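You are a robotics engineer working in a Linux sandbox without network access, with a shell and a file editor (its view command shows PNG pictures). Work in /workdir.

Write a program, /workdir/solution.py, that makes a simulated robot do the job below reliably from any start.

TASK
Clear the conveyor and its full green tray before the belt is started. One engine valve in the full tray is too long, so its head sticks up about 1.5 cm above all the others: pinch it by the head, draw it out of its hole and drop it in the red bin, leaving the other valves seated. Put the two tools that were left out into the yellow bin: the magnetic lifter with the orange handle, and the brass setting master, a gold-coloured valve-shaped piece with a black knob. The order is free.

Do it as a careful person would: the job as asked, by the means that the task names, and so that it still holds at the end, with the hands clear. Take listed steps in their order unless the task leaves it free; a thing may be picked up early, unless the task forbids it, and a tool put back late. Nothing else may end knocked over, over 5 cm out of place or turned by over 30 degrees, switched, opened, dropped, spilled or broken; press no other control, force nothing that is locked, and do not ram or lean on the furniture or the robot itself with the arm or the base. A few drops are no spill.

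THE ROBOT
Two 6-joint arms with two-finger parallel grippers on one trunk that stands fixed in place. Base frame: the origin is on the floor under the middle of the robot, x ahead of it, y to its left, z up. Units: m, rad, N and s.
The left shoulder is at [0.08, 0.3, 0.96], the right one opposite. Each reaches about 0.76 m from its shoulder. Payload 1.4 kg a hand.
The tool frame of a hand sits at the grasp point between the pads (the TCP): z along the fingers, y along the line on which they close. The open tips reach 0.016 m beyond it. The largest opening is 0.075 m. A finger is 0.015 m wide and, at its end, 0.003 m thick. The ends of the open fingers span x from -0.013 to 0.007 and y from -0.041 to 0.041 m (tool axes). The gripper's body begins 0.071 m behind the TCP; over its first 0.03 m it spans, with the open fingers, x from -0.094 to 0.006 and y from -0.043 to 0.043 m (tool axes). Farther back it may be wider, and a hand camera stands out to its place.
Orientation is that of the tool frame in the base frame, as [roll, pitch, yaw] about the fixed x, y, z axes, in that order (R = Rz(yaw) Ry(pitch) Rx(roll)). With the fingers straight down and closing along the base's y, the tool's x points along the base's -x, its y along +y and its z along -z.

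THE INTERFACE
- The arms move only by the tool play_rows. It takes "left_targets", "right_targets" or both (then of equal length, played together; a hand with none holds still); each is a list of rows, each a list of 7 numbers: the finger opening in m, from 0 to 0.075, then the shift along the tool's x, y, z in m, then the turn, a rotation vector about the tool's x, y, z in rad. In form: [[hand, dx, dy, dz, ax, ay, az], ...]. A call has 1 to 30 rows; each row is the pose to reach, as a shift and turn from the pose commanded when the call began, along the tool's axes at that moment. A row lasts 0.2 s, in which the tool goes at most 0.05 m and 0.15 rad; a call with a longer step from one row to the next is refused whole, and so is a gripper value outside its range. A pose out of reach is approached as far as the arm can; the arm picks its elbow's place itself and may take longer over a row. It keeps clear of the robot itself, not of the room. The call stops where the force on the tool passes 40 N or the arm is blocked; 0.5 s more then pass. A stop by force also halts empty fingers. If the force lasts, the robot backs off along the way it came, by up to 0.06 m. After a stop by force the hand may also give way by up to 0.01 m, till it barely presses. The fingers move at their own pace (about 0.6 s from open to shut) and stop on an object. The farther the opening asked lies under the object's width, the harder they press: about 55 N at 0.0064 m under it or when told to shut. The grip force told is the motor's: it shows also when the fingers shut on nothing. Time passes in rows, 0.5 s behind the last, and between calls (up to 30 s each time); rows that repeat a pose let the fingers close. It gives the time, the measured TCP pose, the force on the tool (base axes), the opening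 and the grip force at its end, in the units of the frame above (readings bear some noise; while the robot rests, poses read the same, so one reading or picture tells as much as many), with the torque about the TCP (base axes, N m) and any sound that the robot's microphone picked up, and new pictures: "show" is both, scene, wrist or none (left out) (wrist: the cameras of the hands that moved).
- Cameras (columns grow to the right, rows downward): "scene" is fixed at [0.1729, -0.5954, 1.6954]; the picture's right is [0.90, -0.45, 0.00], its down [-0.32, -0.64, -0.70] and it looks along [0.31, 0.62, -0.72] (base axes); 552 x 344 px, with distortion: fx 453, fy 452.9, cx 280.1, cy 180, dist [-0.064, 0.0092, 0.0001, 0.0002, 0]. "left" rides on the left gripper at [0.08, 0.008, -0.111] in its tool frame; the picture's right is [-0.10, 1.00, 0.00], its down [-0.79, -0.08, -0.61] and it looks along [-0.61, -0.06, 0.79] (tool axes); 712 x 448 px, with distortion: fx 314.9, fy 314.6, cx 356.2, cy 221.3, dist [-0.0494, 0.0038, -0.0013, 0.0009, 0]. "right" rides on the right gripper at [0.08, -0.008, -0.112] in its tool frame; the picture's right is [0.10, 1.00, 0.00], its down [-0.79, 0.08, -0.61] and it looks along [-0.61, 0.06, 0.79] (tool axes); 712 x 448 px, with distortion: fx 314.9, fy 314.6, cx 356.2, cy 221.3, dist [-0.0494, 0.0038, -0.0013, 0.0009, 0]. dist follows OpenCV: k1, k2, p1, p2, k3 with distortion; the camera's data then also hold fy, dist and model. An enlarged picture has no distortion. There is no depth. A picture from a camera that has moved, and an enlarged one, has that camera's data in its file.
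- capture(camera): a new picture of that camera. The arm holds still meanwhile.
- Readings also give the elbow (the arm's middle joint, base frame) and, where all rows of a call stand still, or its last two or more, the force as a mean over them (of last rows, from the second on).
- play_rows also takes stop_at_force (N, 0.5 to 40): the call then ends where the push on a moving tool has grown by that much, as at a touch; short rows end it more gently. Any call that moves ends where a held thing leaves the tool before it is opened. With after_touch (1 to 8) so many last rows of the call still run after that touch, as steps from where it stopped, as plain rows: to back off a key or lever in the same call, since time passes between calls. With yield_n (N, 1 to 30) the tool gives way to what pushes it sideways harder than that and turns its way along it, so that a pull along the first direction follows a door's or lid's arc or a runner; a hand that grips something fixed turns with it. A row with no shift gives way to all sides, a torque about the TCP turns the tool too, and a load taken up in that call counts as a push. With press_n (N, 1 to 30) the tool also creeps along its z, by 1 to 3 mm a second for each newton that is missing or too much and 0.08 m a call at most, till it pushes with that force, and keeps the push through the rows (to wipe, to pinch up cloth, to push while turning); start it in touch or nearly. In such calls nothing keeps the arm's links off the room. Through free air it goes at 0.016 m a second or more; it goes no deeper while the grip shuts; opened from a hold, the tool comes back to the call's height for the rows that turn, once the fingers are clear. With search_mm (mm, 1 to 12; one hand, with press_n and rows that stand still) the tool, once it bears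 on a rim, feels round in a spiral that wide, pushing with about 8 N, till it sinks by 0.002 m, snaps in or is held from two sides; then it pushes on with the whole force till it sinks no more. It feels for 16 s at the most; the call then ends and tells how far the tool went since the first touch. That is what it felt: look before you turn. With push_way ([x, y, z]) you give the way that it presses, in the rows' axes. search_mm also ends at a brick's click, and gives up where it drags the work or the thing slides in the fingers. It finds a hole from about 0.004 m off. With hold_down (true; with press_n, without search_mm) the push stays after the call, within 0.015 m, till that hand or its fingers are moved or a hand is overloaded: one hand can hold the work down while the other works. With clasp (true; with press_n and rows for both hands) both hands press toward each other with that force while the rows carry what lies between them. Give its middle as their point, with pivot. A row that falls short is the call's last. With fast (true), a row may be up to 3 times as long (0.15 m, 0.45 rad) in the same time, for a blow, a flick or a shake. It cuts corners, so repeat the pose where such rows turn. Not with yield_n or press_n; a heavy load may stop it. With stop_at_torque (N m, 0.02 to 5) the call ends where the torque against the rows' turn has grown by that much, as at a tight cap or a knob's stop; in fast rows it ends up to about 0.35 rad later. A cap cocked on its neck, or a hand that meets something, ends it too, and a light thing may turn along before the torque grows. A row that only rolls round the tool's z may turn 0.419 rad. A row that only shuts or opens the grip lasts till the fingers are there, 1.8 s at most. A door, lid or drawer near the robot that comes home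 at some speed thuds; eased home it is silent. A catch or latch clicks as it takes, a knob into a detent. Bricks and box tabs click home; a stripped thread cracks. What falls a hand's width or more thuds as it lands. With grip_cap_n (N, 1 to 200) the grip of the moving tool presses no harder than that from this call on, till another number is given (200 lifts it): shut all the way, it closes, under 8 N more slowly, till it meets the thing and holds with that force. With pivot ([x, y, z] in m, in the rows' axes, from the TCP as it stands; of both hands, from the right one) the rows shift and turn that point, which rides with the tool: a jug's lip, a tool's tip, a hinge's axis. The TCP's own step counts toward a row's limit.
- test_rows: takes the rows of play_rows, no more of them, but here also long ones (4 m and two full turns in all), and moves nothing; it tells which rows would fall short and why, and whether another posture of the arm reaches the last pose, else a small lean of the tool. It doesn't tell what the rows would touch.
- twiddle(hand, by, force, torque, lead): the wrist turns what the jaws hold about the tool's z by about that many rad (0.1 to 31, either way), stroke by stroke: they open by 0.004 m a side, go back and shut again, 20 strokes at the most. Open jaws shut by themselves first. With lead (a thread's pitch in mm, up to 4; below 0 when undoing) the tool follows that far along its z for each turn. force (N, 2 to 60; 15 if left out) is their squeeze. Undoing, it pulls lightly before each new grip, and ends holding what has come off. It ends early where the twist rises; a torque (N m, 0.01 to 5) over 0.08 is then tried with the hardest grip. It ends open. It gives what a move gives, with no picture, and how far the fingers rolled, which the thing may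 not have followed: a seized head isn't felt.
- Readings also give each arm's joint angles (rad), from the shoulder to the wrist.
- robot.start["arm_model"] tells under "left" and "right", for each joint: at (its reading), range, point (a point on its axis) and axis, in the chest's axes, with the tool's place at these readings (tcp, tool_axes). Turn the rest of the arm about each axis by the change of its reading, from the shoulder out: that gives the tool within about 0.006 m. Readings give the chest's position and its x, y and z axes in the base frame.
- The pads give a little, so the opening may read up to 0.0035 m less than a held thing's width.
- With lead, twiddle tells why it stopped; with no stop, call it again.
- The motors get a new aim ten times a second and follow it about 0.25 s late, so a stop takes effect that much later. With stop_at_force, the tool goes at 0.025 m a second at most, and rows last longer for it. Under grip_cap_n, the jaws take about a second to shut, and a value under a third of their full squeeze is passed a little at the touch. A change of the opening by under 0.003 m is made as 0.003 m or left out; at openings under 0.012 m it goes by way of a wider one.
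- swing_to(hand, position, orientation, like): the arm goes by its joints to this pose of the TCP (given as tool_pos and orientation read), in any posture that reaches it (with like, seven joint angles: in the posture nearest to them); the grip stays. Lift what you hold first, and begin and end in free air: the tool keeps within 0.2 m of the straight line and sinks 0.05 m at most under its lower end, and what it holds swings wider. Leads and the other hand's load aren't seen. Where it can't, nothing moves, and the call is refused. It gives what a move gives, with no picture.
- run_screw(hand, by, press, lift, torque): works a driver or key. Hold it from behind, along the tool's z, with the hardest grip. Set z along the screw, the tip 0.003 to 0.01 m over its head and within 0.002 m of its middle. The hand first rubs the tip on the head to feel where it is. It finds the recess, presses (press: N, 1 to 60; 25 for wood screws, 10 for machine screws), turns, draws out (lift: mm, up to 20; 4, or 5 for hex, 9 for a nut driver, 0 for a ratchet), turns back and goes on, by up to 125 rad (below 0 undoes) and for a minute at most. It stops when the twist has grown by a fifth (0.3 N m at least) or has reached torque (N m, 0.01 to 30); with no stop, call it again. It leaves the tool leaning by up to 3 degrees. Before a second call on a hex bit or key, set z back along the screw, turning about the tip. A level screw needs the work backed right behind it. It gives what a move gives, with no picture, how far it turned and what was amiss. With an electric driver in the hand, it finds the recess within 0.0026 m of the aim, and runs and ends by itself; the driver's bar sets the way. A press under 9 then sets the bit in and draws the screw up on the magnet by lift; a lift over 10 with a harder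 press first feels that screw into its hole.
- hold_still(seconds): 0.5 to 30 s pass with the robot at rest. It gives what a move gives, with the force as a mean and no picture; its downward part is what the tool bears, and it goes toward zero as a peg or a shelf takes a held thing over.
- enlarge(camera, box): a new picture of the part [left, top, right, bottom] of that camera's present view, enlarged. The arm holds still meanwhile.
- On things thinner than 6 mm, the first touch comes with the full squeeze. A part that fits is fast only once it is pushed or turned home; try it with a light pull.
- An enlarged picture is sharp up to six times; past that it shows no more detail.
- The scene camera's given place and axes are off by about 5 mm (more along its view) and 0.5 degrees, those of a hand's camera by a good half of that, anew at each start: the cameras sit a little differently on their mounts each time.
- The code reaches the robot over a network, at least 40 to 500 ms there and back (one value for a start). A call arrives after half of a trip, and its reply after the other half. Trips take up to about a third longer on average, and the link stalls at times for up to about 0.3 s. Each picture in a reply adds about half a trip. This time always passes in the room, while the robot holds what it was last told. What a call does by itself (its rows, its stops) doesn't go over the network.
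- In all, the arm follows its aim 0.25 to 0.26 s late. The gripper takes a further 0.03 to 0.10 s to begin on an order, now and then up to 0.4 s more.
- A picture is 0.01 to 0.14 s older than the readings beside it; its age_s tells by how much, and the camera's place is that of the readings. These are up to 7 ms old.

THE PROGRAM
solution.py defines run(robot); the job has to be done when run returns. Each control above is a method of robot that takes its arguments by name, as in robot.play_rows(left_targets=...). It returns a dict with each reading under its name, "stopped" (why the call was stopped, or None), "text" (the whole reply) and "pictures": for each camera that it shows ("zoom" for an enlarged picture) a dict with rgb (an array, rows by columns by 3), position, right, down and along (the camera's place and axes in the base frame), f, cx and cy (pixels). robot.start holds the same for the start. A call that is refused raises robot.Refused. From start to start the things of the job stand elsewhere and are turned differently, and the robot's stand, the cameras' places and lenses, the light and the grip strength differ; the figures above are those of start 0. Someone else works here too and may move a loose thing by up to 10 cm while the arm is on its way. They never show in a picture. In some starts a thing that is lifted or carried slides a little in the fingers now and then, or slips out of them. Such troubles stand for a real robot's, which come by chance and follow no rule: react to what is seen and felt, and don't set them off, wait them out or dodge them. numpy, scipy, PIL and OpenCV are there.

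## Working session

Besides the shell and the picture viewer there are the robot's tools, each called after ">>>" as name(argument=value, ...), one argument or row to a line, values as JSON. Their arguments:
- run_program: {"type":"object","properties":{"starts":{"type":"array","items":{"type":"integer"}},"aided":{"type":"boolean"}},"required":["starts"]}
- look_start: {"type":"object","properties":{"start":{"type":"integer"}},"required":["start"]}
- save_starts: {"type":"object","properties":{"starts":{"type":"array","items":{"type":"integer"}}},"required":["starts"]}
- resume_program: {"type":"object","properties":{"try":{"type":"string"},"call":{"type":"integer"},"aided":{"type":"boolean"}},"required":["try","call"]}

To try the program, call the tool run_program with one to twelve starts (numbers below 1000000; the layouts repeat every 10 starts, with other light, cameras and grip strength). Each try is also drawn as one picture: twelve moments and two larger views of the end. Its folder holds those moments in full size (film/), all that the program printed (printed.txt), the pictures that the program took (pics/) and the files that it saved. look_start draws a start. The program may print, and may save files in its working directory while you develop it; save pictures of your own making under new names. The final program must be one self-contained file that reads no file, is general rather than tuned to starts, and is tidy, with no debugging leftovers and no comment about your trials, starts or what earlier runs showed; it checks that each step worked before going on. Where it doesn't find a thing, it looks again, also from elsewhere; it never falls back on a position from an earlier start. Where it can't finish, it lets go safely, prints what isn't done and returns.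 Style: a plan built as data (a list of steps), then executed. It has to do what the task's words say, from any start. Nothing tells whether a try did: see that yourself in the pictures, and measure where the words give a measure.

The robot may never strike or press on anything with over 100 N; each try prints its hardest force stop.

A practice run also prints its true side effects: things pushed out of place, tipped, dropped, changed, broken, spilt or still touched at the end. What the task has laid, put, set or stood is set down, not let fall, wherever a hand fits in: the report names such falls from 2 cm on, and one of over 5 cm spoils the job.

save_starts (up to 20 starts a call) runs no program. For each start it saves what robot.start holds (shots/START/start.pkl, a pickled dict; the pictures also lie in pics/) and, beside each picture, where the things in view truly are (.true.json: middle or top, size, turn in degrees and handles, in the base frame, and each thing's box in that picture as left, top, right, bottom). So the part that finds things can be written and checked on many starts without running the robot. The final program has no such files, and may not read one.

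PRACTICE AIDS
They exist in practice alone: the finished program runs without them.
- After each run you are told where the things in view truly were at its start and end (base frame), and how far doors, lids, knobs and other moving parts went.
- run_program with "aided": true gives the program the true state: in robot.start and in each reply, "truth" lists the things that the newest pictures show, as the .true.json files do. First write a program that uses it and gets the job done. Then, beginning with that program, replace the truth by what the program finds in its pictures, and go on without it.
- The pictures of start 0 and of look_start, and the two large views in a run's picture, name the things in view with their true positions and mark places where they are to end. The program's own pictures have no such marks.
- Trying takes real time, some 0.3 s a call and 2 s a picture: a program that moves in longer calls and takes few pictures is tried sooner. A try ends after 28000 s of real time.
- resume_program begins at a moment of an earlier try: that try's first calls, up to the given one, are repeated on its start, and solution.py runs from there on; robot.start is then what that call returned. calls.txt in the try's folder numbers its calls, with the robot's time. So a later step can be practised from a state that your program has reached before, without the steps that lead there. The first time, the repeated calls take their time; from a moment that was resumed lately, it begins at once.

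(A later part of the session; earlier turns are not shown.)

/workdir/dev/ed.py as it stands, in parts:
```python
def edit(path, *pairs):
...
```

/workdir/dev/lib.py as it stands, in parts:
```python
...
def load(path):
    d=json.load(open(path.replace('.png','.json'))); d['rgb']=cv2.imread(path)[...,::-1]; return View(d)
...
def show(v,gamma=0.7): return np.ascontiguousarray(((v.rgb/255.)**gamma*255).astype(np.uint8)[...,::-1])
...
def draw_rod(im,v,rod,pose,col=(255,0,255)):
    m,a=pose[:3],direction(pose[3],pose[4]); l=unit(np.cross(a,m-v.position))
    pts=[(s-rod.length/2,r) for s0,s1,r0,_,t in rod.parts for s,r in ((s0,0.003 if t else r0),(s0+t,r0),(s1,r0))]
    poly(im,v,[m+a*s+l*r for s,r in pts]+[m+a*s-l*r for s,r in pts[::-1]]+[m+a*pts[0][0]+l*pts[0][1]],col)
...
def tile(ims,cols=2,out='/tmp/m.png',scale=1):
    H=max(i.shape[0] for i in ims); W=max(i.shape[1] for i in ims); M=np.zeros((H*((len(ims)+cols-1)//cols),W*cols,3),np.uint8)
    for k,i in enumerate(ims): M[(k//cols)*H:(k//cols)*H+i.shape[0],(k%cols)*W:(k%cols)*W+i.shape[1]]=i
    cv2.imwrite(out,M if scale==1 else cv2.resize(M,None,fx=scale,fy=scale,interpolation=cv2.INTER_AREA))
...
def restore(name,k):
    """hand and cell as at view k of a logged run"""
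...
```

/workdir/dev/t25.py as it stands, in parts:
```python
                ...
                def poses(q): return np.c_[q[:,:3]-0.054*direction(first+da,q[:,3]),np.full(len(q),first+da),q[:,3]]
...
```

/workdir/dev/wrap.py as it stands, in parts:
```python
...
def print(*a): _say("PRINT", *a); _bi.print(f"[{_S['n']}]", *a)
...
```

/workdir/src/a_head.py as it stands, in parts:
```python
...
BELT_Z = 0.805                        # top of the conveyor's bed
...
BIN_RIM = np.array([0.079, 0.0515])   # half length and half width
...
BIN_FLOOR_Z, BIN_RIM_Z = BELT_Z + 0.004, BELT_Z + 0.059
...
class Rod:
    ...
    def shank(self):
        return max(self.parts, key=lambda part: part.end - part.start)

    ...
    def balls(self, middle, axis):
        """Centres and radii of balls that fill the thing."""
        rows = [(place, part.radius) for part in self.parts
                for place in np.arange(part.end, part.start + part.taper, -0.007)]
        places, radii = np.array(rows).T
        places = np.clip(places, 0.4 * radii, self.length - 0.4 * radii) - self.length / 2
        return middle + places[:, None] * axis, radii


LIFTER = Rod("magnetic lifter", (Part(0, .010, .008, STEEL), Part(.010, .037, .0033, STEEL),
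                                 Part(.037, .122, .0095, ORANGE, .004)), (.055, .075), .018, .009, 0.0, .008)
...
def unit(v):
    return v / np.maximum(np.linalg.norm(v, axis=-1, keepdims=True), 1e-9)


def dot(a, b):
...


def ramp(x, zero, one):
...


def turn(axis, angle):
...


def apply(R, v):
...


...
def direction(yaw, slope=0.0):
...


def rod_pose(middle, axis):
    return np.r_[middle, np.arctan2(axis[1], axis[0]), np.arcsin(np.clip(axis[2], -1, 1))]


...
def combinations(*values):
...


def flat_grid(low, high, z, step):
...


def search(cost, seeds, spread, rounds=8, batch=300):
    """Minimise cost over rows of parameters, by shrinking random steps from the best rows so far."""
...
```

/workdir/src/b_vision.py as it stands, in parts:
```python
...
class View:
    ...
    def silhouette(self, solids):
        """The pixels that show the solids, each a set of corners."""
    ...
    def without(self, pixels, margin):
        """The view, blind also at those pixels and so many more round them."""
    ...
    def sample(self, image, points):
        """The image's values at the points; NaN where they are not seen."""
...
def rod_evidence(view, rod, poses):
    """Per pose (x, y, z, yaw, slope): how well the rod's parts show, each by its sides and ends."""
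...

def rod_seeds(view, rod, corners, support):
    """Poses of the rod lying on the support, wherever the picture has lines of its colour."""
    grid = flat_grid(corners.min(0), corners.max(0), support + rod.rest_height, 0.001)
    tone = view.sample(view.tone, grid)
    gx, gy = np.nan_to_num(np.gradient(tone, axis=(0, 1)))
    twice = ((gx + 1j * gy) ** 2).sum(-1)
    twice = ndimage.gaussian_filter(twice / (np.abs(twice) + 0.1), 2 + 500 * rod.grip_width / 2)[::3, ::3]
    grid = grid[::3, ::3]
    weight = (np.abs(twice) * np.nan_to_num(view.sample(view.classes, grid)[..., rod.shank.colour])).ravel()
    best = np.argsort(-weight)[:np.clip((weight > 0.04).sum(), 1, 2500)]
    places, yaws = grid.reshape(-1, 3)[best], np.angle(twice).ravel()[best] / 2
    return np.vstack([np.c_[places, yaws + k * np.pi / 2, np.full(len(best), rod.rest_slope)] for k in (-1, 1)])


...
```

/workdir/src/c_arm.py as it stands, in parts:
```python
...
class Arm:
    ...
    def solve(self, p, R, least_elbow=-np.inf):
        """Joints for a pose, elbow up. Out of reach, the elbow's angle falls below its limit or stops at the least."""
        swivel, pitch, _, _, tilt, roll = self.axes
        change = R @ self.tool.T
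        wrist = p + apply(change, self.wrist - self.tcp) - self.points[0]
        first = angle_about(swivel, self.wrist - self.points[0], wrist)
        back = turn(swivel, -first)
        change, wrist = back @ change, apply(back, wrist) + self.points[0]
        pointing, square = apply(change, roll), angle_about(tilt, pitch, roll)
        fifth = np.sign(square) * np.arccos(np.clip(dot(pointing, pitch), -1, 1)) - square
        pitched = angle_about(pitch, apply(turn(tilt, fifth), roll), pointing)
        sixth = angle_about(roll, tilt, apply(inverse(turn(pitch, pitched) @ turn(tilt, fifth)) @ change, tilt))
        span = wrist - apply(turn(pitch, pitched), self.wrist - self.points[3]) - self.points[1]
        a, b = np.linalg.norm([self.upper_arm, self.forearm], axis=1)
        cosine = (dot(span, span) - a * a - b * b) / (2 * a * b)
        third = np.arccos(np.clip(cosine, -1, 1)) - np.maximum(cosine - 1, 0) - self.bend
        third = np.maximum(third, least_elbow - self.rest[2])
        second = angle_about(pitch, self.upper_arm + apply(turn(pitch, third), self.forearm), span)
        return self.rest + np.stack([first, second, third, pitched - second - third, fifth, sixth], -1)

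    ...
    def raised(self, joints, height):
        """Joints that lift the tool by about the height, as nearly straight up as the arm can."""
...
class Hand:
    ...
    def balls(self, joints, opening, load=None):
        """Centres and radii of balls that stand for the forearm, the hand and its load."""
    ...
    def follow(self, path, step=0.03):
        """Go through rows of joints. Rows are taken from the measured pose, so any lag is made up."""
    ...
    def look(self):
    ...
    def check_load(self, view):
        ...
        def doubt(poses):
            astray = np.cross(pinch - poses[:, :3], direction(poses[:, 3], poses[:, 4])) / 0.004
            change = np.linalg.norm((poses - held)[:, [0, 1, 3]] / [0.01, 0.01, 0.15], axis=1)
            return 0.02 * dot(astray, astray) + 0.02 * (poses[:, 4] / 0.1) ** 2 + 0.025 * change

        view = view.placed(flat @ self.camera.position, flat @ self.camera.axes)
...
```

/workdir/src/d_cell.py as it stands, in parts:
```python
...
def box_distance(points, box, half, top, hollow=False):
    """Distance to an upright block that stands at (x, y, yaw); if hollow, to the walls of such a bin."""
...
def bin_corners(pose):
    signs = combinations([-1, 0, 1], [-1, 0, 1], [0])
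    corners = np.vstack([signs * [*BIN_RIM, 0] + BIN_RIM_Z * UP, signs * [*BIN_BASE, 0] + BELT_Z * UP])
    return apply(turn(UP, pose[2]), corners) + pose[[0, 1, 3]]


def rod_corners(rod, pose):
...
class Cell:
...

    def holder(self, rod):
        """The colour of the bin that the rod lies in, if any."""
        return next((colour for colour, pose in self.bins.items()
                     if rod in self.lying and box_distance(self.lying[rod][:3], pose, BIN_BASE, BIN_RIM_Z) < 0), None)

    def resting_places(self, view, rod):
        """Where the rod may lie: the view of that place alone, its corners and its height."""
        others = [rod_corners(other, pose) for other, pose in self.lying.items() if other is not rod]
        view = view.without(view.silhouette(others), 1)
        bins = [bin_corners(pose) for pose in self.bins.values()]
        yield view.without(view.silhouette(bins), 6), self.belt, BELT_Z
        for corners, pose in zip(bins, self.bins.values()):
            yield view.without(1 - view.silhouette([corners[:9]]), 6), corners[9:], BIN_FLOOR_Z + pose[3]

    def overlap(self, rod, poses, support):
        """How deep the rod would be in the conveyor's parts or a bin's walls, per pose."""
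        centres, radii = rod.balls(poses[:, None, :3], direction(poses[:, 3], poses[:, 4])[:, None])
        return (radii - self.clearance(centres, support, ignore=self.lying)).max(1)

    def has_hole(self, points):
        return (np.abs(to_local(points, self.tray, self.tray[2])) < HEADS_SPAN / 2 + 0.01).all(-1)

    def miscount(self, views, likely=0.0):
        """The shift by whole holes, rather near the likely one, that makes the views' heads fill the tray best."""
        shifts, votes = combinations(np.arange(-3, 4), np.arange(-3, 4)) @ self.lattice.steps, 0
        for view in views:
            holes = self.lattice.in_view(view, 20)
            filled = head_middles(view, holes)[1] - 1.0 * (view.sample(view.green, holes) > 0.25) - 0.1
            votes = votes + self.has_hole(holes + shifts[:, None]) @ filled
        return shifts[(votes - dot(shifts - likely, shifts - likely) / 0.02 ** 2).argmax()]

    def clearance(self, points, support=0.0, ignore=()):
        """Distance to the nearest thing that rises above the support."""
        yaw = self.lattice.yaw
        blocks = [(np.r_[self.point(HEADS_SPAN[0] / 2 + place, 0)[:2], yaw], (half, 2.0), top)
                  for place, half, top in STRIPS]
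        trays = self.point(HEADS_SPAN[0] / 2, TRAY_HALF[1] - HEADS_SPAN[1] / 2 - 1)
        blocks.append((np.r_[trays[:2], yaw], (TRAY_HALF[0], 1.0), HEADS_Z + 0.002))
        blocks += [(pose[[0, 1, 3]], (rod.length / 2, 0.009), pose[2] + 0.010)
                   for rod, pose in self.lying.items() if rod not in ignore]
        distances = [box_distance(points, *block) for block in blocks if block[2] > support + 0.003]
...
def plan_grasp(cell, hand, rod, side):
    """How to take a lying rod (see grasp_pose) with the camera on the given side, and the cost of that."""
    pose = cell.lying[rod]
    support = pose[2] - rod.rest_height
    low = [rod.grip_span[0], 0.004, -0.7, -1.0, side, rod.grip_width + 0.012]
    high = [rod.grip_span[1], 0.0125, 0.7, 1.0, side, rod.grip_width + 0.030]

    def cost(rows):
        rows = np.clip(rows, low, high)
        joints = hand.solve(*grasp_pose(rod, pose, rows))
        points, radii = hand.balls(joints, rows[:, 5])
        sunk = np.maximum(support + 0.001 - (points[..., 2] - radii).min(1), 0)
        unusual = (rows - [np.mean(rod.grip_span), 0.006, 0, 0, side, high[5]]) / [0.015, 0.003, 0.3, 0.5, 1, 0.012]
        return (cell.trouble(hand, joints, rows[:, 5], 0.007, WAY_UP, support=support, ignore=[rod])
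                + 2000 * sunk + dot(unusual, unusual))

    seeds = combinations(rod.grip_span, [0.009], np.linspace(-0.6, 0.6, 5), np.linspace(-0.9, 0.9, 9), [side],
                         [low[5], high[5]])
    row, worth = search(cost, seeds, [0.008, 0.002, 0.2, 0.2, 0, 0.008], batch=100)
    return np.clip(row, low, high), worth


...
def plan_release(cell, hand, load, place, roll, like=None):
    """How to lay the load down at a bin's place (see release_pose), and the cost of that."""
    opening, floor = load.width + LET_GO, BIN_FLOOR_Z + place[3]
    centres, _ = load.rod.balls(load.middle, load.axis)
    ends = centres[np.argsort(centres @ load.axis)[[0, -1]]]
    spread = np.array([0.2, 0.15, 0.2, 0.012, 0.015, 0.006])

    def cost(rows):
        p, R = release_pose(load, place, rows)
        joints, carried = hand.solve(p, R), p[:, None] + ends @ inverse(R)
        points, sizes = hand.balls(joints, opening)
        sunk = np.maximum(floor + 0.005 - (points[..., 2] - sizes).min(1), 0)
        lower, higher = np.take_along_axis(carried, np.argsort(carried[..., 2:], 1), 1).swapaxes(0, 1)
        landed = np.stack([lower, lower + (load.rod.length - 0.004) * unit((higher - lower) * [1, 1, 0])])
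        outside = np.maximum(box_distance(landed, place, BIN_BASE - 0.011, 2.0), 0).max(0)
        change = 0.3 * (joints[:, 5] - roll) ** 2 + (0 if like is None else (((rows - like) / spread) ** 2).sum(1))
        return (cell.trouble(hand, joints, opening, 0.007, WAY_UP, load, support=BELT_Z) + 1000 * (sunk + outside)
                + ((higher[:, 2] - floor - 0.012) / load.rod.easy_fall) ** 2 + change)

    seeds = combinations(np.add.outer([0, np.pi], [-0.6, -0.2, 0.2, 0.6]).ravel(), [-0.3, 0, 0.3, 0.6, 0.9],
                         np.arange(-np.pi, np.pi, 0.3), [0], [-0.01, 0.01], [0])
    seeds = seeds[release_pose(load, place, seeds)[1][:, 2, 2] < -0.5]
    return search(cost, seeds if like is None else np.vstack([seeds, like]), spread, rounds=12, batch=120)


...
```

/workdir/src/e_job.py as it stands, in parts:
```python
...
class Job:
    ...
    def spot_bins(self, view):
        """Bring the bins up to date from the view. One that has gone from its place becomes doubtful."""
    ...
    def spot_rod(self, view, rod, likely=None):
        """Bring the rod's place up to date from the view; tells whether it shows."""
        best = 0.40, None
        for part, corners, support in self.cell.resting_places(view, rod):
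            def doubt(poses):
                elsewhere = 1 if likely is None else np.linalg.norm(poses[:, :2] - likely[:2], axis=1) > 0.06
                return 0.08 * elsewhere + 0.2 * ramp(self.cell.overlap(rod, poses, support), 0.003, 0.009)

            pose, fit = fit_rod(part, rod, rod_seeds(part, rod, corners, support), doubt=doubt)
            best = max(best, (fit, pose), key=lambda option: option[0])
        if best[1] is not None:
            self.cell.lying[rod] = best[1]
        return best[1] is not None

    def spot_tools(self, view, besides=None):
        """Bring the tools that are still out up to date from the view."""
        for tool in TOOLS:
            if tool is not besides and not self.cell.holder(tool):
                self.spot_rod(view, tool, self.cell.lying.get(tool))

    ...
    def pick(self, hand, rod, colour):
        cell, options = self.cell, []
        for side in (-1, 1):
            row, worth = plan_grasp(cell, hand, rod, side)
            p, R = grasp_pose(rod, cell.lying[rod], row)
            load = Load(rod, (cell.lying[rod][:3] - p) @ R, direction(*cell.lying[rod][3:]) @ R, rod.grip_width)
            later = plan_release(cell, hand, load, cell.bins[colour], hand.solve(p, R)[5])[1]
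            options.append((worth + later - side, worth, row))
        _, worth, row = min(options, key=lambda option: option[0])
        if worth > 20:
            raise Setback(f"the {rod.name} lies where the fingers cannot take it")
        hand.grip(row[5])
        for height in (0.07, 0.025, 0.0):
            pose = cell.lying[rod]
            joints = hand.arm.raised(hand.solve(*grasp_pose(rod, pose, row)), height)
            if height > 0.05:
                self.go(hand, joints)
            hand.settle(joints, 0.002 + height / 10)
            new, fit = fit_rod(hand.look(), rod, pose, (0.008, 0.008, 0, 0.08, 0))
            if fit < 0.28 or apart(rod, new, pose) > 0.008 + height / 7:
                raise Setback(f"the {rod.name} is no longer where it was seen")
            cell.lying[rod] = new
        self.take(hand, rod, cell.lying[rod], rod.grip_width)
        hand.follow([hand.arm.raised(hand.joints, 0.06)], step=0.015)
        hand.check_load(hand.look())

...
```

View /tmp/m.png

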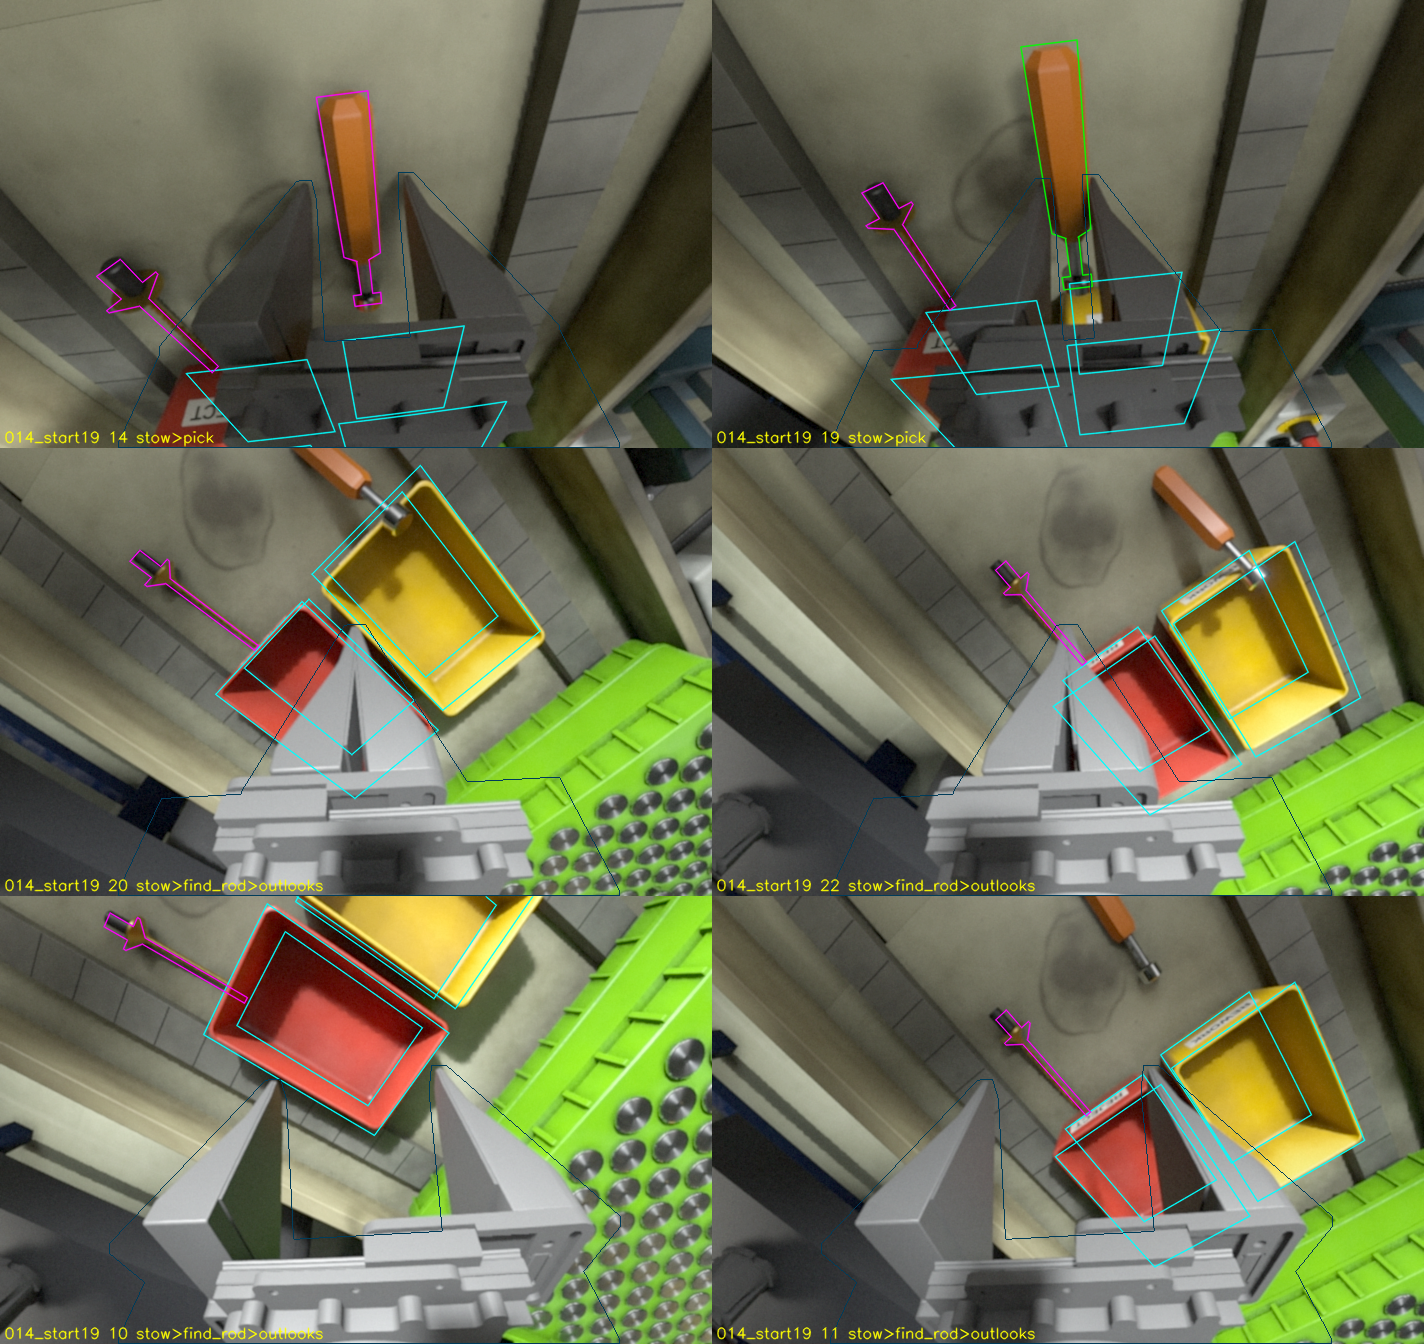

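```bash
cd /workdir/dev; cat ev.py; cat evv.py | head -30
```

```text
# evaluate spot_rod candidates on logged views: true vs false scores
from lib import *
import _sol
from multiprocessing import Pool
def b4(B): return {k:np.r_[p,0][:4] for k,p in B.items()}
def cell_of(d):
    c=d['cell']; cell=Cell(Lattice(c['origin'],c['yaw']),c['corner']); cell.bins=b4(c['bins']); cell.lying={RODS[n]:p for n,p in c['lying'].items()}; return cell
TN={'long valve':'long engine valve'}
def work(a):
    run,i,name=a; d=LOGS[run]['views'][i]; v=unpack(d['view']); cell=cell_of(d); rod=RODS[name]; t=d['truth'].get(TN.get(name,name),{'centre':[0,0,2]}); out=[]
    job=Job.__new__(Job); job.cell=cell; job.doubtful=set(); job.spot_bins(v)
    off=np.r_[cell.tray[:2]-[0.547,-0.347+[0,0,.05,.1,.1,0,.05,.1,0,.05][int(run.split('start')[1])%10]],0]
    tc=np.array(t['centre'])+off; B=list(cell.bins.values()); where=next((k+1 for k,p in enumerate(B) if box_distance(tc,p,BIN_BASE,2.0)<0),0) if tc[2]<0.83 else 3 if 0.92<tc[2]<0.96 else -1
    for k,(part,corners,support) in enumerate(cell.resting_places(v,rod)):
        pose,fit=fit_rod(part,rod,rod_seeds(part,rod,corners,support),doubt=lambda poses:0.2*ramp(cell.overlap(rod,poses,support),0.003,0.009))
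        vis=k==where and part.sees(tc[None],20)[0]
        out.append((run,i,name,k,bool(k==where and np.linalg.norm(pose[:2]-tc[:2])<0.025),bool(vis),fit,pose,d['where']))
    return out
runs=[os.path.basename(os.path.dirname(p)) for p in sorted(glob.glob('/workdir/runs/01*/log.pkl'))]
if os.environ.get('RUNS'): runs=[r for r in runs if any(r.startswith(x) for x in os.environ['RUNS'].split())]
runs=[r for r in runs if r!='010_start2']
if os.environ.get('PATCH'): exec(open(os.environ['PATCH']).read(),vars(_sol))
LOGS={r:runlog(r) for r in runs}
if __name__=='__main__':
    name=[n for n in RODS if sys.argv[1] in n][0]; jobs=[]
    for r in runs:
        for i,d in enumerate(LOGS[r]['views']):
            w=d['where']
            if d['cell'] and len(d['cell']['bins'])==2 and 'side' in d and not d['load'] and (w.endswith('stow') and name=='long valve' or w.endswith('outlooks') or w.endswith('look_at') and 'stow' in w) and (name=='long valve')==(d['side']=='right' or name=='long valve' and 'survey' in w): jobs.append((r,i,name))
    t=time.time()
    with Pool(2) as P: R=[x for o in P.map(work,jobs) for x in o]
    pickle.dump(R,open(f'/tmp/ev_{sys.argv[1]}.pkl','wb')); print(len(jobs),'views',round(time.time()-t),'s')
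    for k,label in enumerate(('belt','red','yellow','tray')):
        f=lambda sel,rev,n: ' '.join(f'{x[6]:.2f}({x[0][1:3]}s{x[0].split("start")[1]}:{x[1]})' for x in sorted([x for x in R if x[3]==k and sel(x)],key=lambda x:x[6],reverse=rev)[:n])
        print(label,'TRUE',sum(x[3]==k and x[4] for x in R),f(lambda x:x[4],False,7),'| missed',f(lambda x:x[5] and not x[4],True,3),'| false',f(lambda x:not x[4] and not x[5],True,4))
# evv.py valve false 1 n : draw top candidates
from lib import *
R=pickle.load(open(f'/tmp/ev_{sys.argv[1]}.pkl','rb')); ims=[]; L={}
for spec in sys.argv[2:]:
    kind,k,n=spec.split(':'); sel={'true':lambda x:x[4],'missed':lambda x:x[5] and not x[4],'false':lambda x:not x[4] and not x[5]}[kind]
    for x in sorted([x for x in R if x[3]==int(k) and sel(x)],key=lambda x:x[6],reverse=kind!='true')[:int(n)]:
        if x[0] not in L: L[x[0]]=runlog(x[0])
        v=unpack(L[x[0]]['views'][x[1]]['view']); im=show(v); draw_rod(im,v,RODS[x[2]],x[7],(255,255,0)); c=v.project(x[7][:3])
        im=cv2.warpAffine(im,np.array([[1.5,0,175-1.5*c[0]],[0,1.5,175-1.5*c[1]]]),(350,350),flags=cv2.INTER_CUBIC)
        cv2.putText(im,f"{kind} {x[0]}:{x[1]} {x[6]:.2f}",(4,344),0,0.5,(0,255,255),1,cv2.LINE_AA); ims.append(im)
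tile(ims,4)
```

```bash
cd /workdir/dev; cat > /tmp/e4.py <<'EOF'
import sys; sys.path.insert(0,'/workdir/dev')
from ed import edit
edit('/workdir/src/b_vision.py',
(('def rod_seeds(',None),
'''def rod_seeds(view, rod, corners, height, slopes):
    """Poses of the rod with its middle at the height, wherever the picture has lines of its colour."""
    grid = flat_grid(corners.min(0), corners.max(0), height, 0.001)
    tone = view.sample(view.tone, grid)
    gx, gy = np.nan_to_num(np.gradient(tone, axis=(0, 1)))
    twice = ((gx + 1j * gy) ** 2).sum(-1)
    twice = ndimage.gaussian_filter(twice / (np.abs(twice) + 0.1), 2 + 500 * rod.grip_width / 2)[::3, ::3]
    grid = grid[::3, ::3]
    weight = (np.abs(twice) * np.nan_to_num(view.sample(view.classes, grid)[..., rod.shank.colour])).ravel()
    best = np.argsort(-weight)[:np.clip((weight > 0.04).sum(), 1, 2500)]
    places, level = grid.reshape(-1, 3)[best], direction(np.angle(twice).ravel()[best] / 2 + np.pi / 2)
    rising = unit(np.cross(level, np.cross(view.position - places, level)))    # keeps the line's look
    seeds = []
    for way, slope in combinations([-1, 1], slopes):
        share = np.clip(np.sin(slope) / rising[:, 2:], -1, 1)
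        seeds.append(rod_pose(places, way * np.sqrt(1 - share ** 2) * level + share * rising))
    return np.vstack(seeds)


def fit_rod(view, rod, seeds, spread, doubt):
    """The rod's best pose near the seeds, and how well it shows there, less the doubt about that pose."""
    pose, cost = search(lambda poses: doubt(poses) - rod_evidence(view, rod, poses), seeds, spread, rounds=10)
    return pose, -cost


def change(poses, pose):
    """How much the rod's poses differ from one, in centimetres or the like turn."""
    return np.linalg.norm((poses - pose)[:, [0, 1, 3]] / [0.01, 0.01, 0.15], axis=1)
'''))
edit('/workdir/src/a_head.py',
('    return np.r_[middle, np.arctan2(axis[1], axis[0]), np.arcsin(np.clip(axis[2], -1, 1))]',
 '    x, y, z = axis.T\n    return np.concatenate([middle, np.array([np.arctan2(y, x), np.arcsin(np.clip(z, -1, 1))]).T], -1)'),
('''        rows = [(place, part.radius) for part in self.parts
                for place in np.arange(part.end, part.start + part.taper, -0.007)]
''','''        rows = sorted((place, part.radius) for part in self.parts
                      for place in np.arange(part.end, part.start + part.taper, -0.007))
'''),
('"""Centres and radii of balls that fill the thing."""','"""Centres and radii of balls that fill the thing, from its tip on."""'))
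edit('/workdir/src/c_arm.py',
('''            change = np.linalg.norm((poses - held)[:, [0, 1, 3]] / [0.01, 0.01, 0.15], axis=1)
            return 0.02 * dot(astray, astray) + 0.02 * (poses[:, 4] / 0.1) ** 2 + 0.025 * change
''','''            return 0.02 * dot(astray, astray) + 0.02 * (poses[:, 4] / 0.1) ** 2 + 0.025 * change(poses, held)
'''),
('''        change = R @ self.tool.T
        wrist = p + apply(change, self.wrist - self.tcp) - self.points[0]''','''        turned = R @ self.tool.T
        wrist = p + apply(turned, self.wrist - self.tcp) - self.points[0]'''),
('change, wrist = back @ change,','turned, wrist = back @ turned,'),
('pointing, square = apply(change, roll)','pointing, square = apply(turned, roll)'),
('@ turn(tilt, fifth)) @ change, tilt','@ turn(tilt, fifth)) @ turned, tilt'))
edit('/workdir/src/d_cell.py',
(('    def holder(self','    def has_hole('),
'''    def holder(self, rod):
        """The colour of the bin that the rod lies in, if any."""
        if rod in self.lying and self.lying[rod][2] < BIN_RIM_Z - 0.01:
            centres, _ = rod.balls(self.lying[rod][:3], direction(*self.lying[rod][3:]))
            return next((colour for colour, pose in self.bins.items()
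                         if box_distance(centres, pose, BIN_RIM, np.inf).max() < 0.008), None)

    def resting_places(self, view, rod):
        """Where the rod may rest: the view of that place alone, its corners, its height, and whether flat."""
        others = [rod_corners(other, pose) for other, pose in self.lying.items() if other is not rod]
        view = view.without(view.silhouette(others), 1)
        bins = [bin_corners(pose) for pose in self.bins.values()]
        yield view.without(view.silhouette(bins), 6), self.belt, BELT_Z, True
        for corners, pose in zip(bins, self.bins.values()):
            yield view.without(1 - view.silhouette([corners[:8]]), 6), corners[8:], BIN_FLOOR_Z + pose[3], True
        rims = [corners[[k - 1, k]] for corners in bins for k in range(1, 8)] + [corners[[7, 0]] for corners in bins]
        yield view.without(view.silhouette(rims), 3), self.belt, BELT_Z, False

    def unrest(self, rod, poses, support):
        """Per pose: how deep the rod would be in other things, or how far one of its halves from resting on any."""
        centres, radii = rod.balls(poses[:, None, :3], direction(poses[:, 3], poses[:, 4])[:, None])
        gaps = np.minimum(self.clearance(centres, support, ignore=self.lying), centres[..., 2] - support) - radii
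        return np.abs([half.min(1) for half in np.array_split(gaps, 2, axis=1)]).max(0)

    def sightings(self, view, rod, likely):
        """For each resting place: the rod's best pose there, and how well it shows."""
        for part, corners, support, flat in self.resting_places(view, rod):
            def doubt(poses):
                elsewhere = 1 if likely is None else np.linalg.norm(poses[:, :2] - likely[:2], axis=1) > 0.06
                return 0.08 * elsewhere + 0.05 * (not flat) + 0.3 * ramp(self.unrest(rod, poses, support), 0.003, 0.012)

            if flat:
                seeds = rod_seeds(part, rod, corners, support + rod.rest_height, [rod.rest_slope])
            else:
                stances = [(support + 0.006 + rod.length / 2 * np.sin(s), [-s, s]) for s in (0.15, 0.35, 0.55, 0.75)]
                seeds = np.vstack([rod_seeds(part, rod, corners, *stance)
                                   for stance in stances + [(BIN_RIM_Z + 0.006, [0])]])
                seeds = seeds[np.argsort(self.unrest(rod, seeds, support))[:6000]]
            yield fit_rod(part, rod, seeds, (0.004, 0.004, 0.003 * (not flat), 0.08, 0.06 * (not flat)), doubt)

'''),
('''    signs = combinations([-1, 0, 1], [-1, 0, 1], [0])
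''','''    """Eight points round the bin's rim, then eight round its base."""
    signs = np.round(direction(np.arange(8) * np.pi / 4))
'''),
('''    support = pose[2] - rod.rest_height
    low = [rod.grip_span[0], 0.004,''','''    centres, sizes = rod.balls(pose[:3], direction(*pose[3:]))
    support = (centres[:, 2] - sizes).min()
    low = [rod.grip_span[0], 0.002,'''),
('[np.mean(rod.grip_span), 0.006, 0, 0, side, high[5]]) / [0.015, 0.003,','[np.mean(rod.grip_span), 0.003, 0, 0, side, high[5]]) / [0.015, 0.004,'),
('''    centres, _ = load.rod.balls(load.middle, load.axis)
    ends = centres[np.argsort(centres @ load.axis)[[0, -1]]]
''','''    ends = load.rod.balls(load.middle, load.axis)[0][[0, -1]]
'''),
('        change = 0.3 * (joints','        detour = 0.3 * (joints'),('/ load.rod.easy_fall) ** 2 + change)','/ load.rod.easy_fall) ** 2 + detour)'))
edit('/workdir/src/e_job.py',
(('        best = 0.40, None','    def spot_tools'),
'''        pose, fit = max(self.cell.sightings(view, rod, likely), key=lambda option: option[1])
        if fit > 0.40:
            self.cell.lying[rod] = pose
        return fit > 0.40

'''),
('''fit_rod(hand.look(), rod, pose, (0.008, 0.008, 0, 0.08, 0))''','''fit_rod(hand.look(), rod, pose, (0.008, 0.008, 0, 0.08, 0), lambda new: 0.04 * change(new, pose))'''),
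('hand.follow([hand.arm.raised(hand.joints, 0.06)], step=0.015)','hand.follow([hand.arm.raised(hand.joints, 0.095)], step=0.015)'))
edit('/workdir/dev/ev.py',
("else 3 if 0.92<tc[2]<0.96 else -1","else 3 if tc[2]<0.885 else 4 if 0.92<tc[2]<0.96 else -1"),
(("    for k,(part,corners,support)","        vis="),"""    if where==-1 and tc[2]<1.5 and name=='long valve': pass
    parts=[p[0] for p in cell.resting_places(v,rod)]
    for k,(pose,fit) in enumerate(cell.sightings(v,rod,None)):
        part=parts[k]; fit+=0.08
"""),
("bool(k==where and np.linalg.norm(pose[:2]-tc[:2])<0.025)","bool((k==where or k==3) and np.linalg.norm(pose[:2]-tc[:2])<0.025)"),
("('belt','red','yellow','tray')","('belt','red','yellow','odd','tray')"))
EOF
python3 /tmp/e4.py; cat > t30.py <<'EOF'
from lib import *
ims=[]
for k in (20,21,22,23):
    h,cell,v,d=restore('014_start19',k); job=Job.__new__(Job); job.cell=cell; job.doubtful=set(); job.spot_bins(v); t=time.time()
    S=list(cell.sightings(v,LIFTER,None)); print(k,round(time.time()-t,1),[round(s[1],2) for s in S],S[-1][0],cell.unrest(LIFTER,S[-1][0][None],BELT_Z))
    im=show(v); draw_rod(im,v,LIFTER,S[-1][0]); im[list(cell.resting_places(v,LIFTER))[-1][0].blind>0]//=2; ims.append(im)
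tile(ims)
EOF
python3 t30.py
```

```text
20 3.3 [np.float64(0.28), np.float64(0.1), np.float64(0.01), np.float64(0.39)] [ 0.632  0.261  0.848  1.6   -0.591] [0.003]
21 3.6 [np.float64(0.01), np.float64(-0.04), np.float64(-0.11), np.float64(0.12)] [ 0.558  0.103  0.852 -1.464 -0.716] [0.003]
22 3.9 [np.float64(0.28), np.float64(0.12), np.float64(0.05), np.float64(0.59)] [ 0.629  0.265  0.844  1.581 -0.596] [0.003]
23 3.9 [np.float64(0.28), np.float64(0.11), np.float64(0.12), np.float64(0.39)] [ 0.628  0.267  0.833  1.726 -0.302] [0.002]
```

View /tmp/m.png

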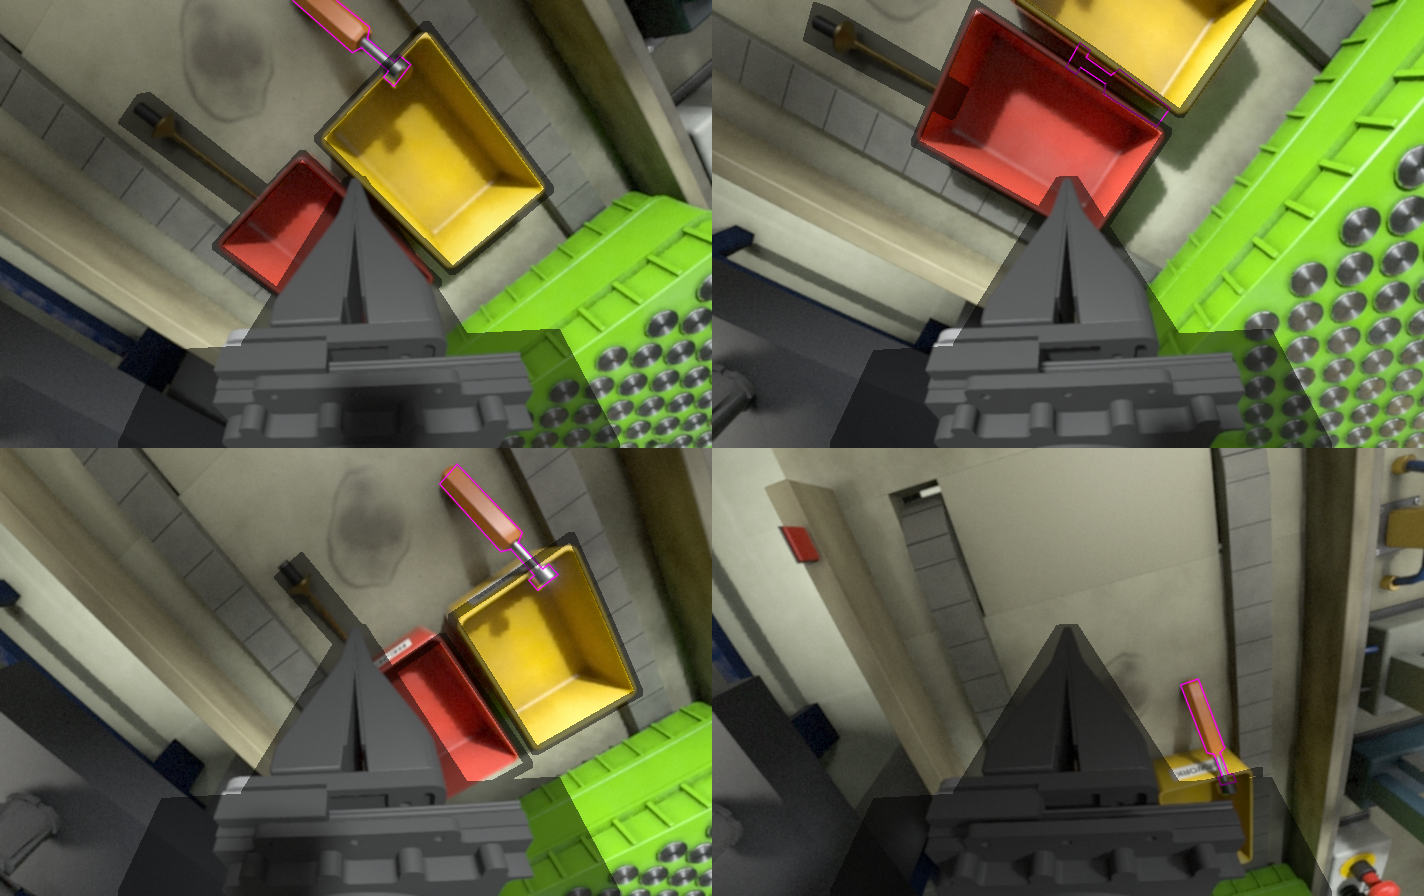

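```bash
cd /workdir/dev; export OMP_NUM_THREADS=1 OPENBLAS_NUM_THREADS=1; (RUNS="011 012 013 014" python3 ev.py valve; RUNS="012 013 014" python3 ev.py master;  RUNS="013 014" python3 ev.py lifter) 2>&1 | grep -v "^tray"
```

```text
Still running in the background as job /tmp/bash_jobs.1000/0aa84263b706 (pid 5162).
```

```bash
cat /tmp/bash_jobs.1000/0aa84263b706/stdout; cd /workdir/dev; python3 evv.py valve false:3:4 false:0:2 false:1:2; cp /tmp/m.png /tmp/m1.png; python3 evv.py master false:3:4 true:2:4; python3 -c "
import cv2,numpy as np; cv2.imwrite('/tmp/m.png',np.vstack([cv2.imread('/tmp/m1.png'),cv2.imread('/tmp/m.png')]))"
```

```text
49 views 258 s
belt TRUE 1 0.38(11s4:42) | missed  | false 0.52(12s3:6) 0.52(14s20:6) 0.51(14s19:7) 0.51(11s3:6)
red TRUE 22 0.47(14s13:37) 0.49(14s19:61) 0.50(14s16:38) 0.51(14s20:37) 0.52(11s3:37) 0.53(12s4:44) 0.54(11s3:44) | missed  | false 0.43(14s14:6) 0.43(13s11:6) 0.42(14s17:6) 0.42(12s3:6)
yellow TRUE 0  | missed  | false 0.54(14s19:6) 0.54(14s19:7) 0.49(12s3:6) 0.48(14s18:6)
odd TRUE 20 0.44(14s13:37) 0.45(12s1:40) 0.46(14s18:36) 0.47(13s5:37) 0.48(14s15:36) 0.48(12s4:44) 0.50(13s9:36) | missed 0.55(14s19:6) 0.52(14s13:6) 0.51(12s3:6) | false 0.66(11s6:40) 0.62(11s2:37) 0.60(11s4:56) 0.52(14s19:7)
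139 views 523 s
belt TRUE 101 0.21(14s19:35) 0.21(14s19:25) 0.27(12s3:7) 0.28(14s19:39) 0.28(14s19:24) 0.28(14s19:29) 0.28(14s19:34) | missed 0.34(13s11:7) 0.32(14s15:14) 0.31(13s10:7) | false 0.47(12s1:21) 0.36(14s13:7) 0.36(14s14:7) 0.33(12s4:7)
red TRUE 0  | missed  | false 0.31(13s9:17) 0.23(14s19:27) 0.22(13s11:14) 0.22(14s19:32)
yellow TRUE 17 0.44(13s11:22) 0.45(12s4:31) 0.47(13s10:23) 0.47(14s19:48) 0.47(14s17:23) 0.48(13s12:22) 0.48(13s5:25) | missed 0.33(13s7:22) | false 0.44(12s3:25) 0.44(12s3:6) 0.44(14s15:6) 0.43(12s3:29)
odd TRUE 74 0.27(14s19:29) 0.27(12s6:7) 0.27(14s19:24) 0.27(14s19:34) 0.27(14s19:39) 0.29(14s16:7) 0.30(13s11:7) | missed  | false 0.46(12s3:29) 0.41(14s19:48) 0.40(13s9:16) 0.39(14s15:14)
107 views 374 s
belt TRUE 18 0.40(14s18:6) 0.43(13s11:6) 0.52(14s19:11) 0.52(14s18:9) 0.52(14s20:9) 0.53(14s19:8) 0.54(13s5:9) | missed  | false 0.37(14s19:32) 0.36(14s19:27) 0.36(14s19:20) 0.36(14s19:22)
red TRUE 0  | missed  | false 0.21(13s11:14) 0.21(13s10:7) 0.21(14s14:23) 0.21(14s17:7)
yellow TRUE 38 0.38(14s15:15) 0.49(13s11:15) 0.49(14s14:15) 0.50(14s17:15) 0.51(13s5:25) 0.51(14s17:23) 0.55(14s14:23) | missed  | false 0.32(14s19:6) 0.32(14s19:7) 0.27(14s15:7) 0.26(14s16:6)
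odd TRUE 65 0.34(14s15:15) 0.36(14s18:6) 0.39(13s11:6) 0.44(13s5:25) 0.44(13s11:15) 0.46(14s17:15) 0.46(14s16:17) | missed  | false 0.45(14s20:18) 0.39(14s15:17) 0.38(14s18:17) 0.38(13s12:15)
```

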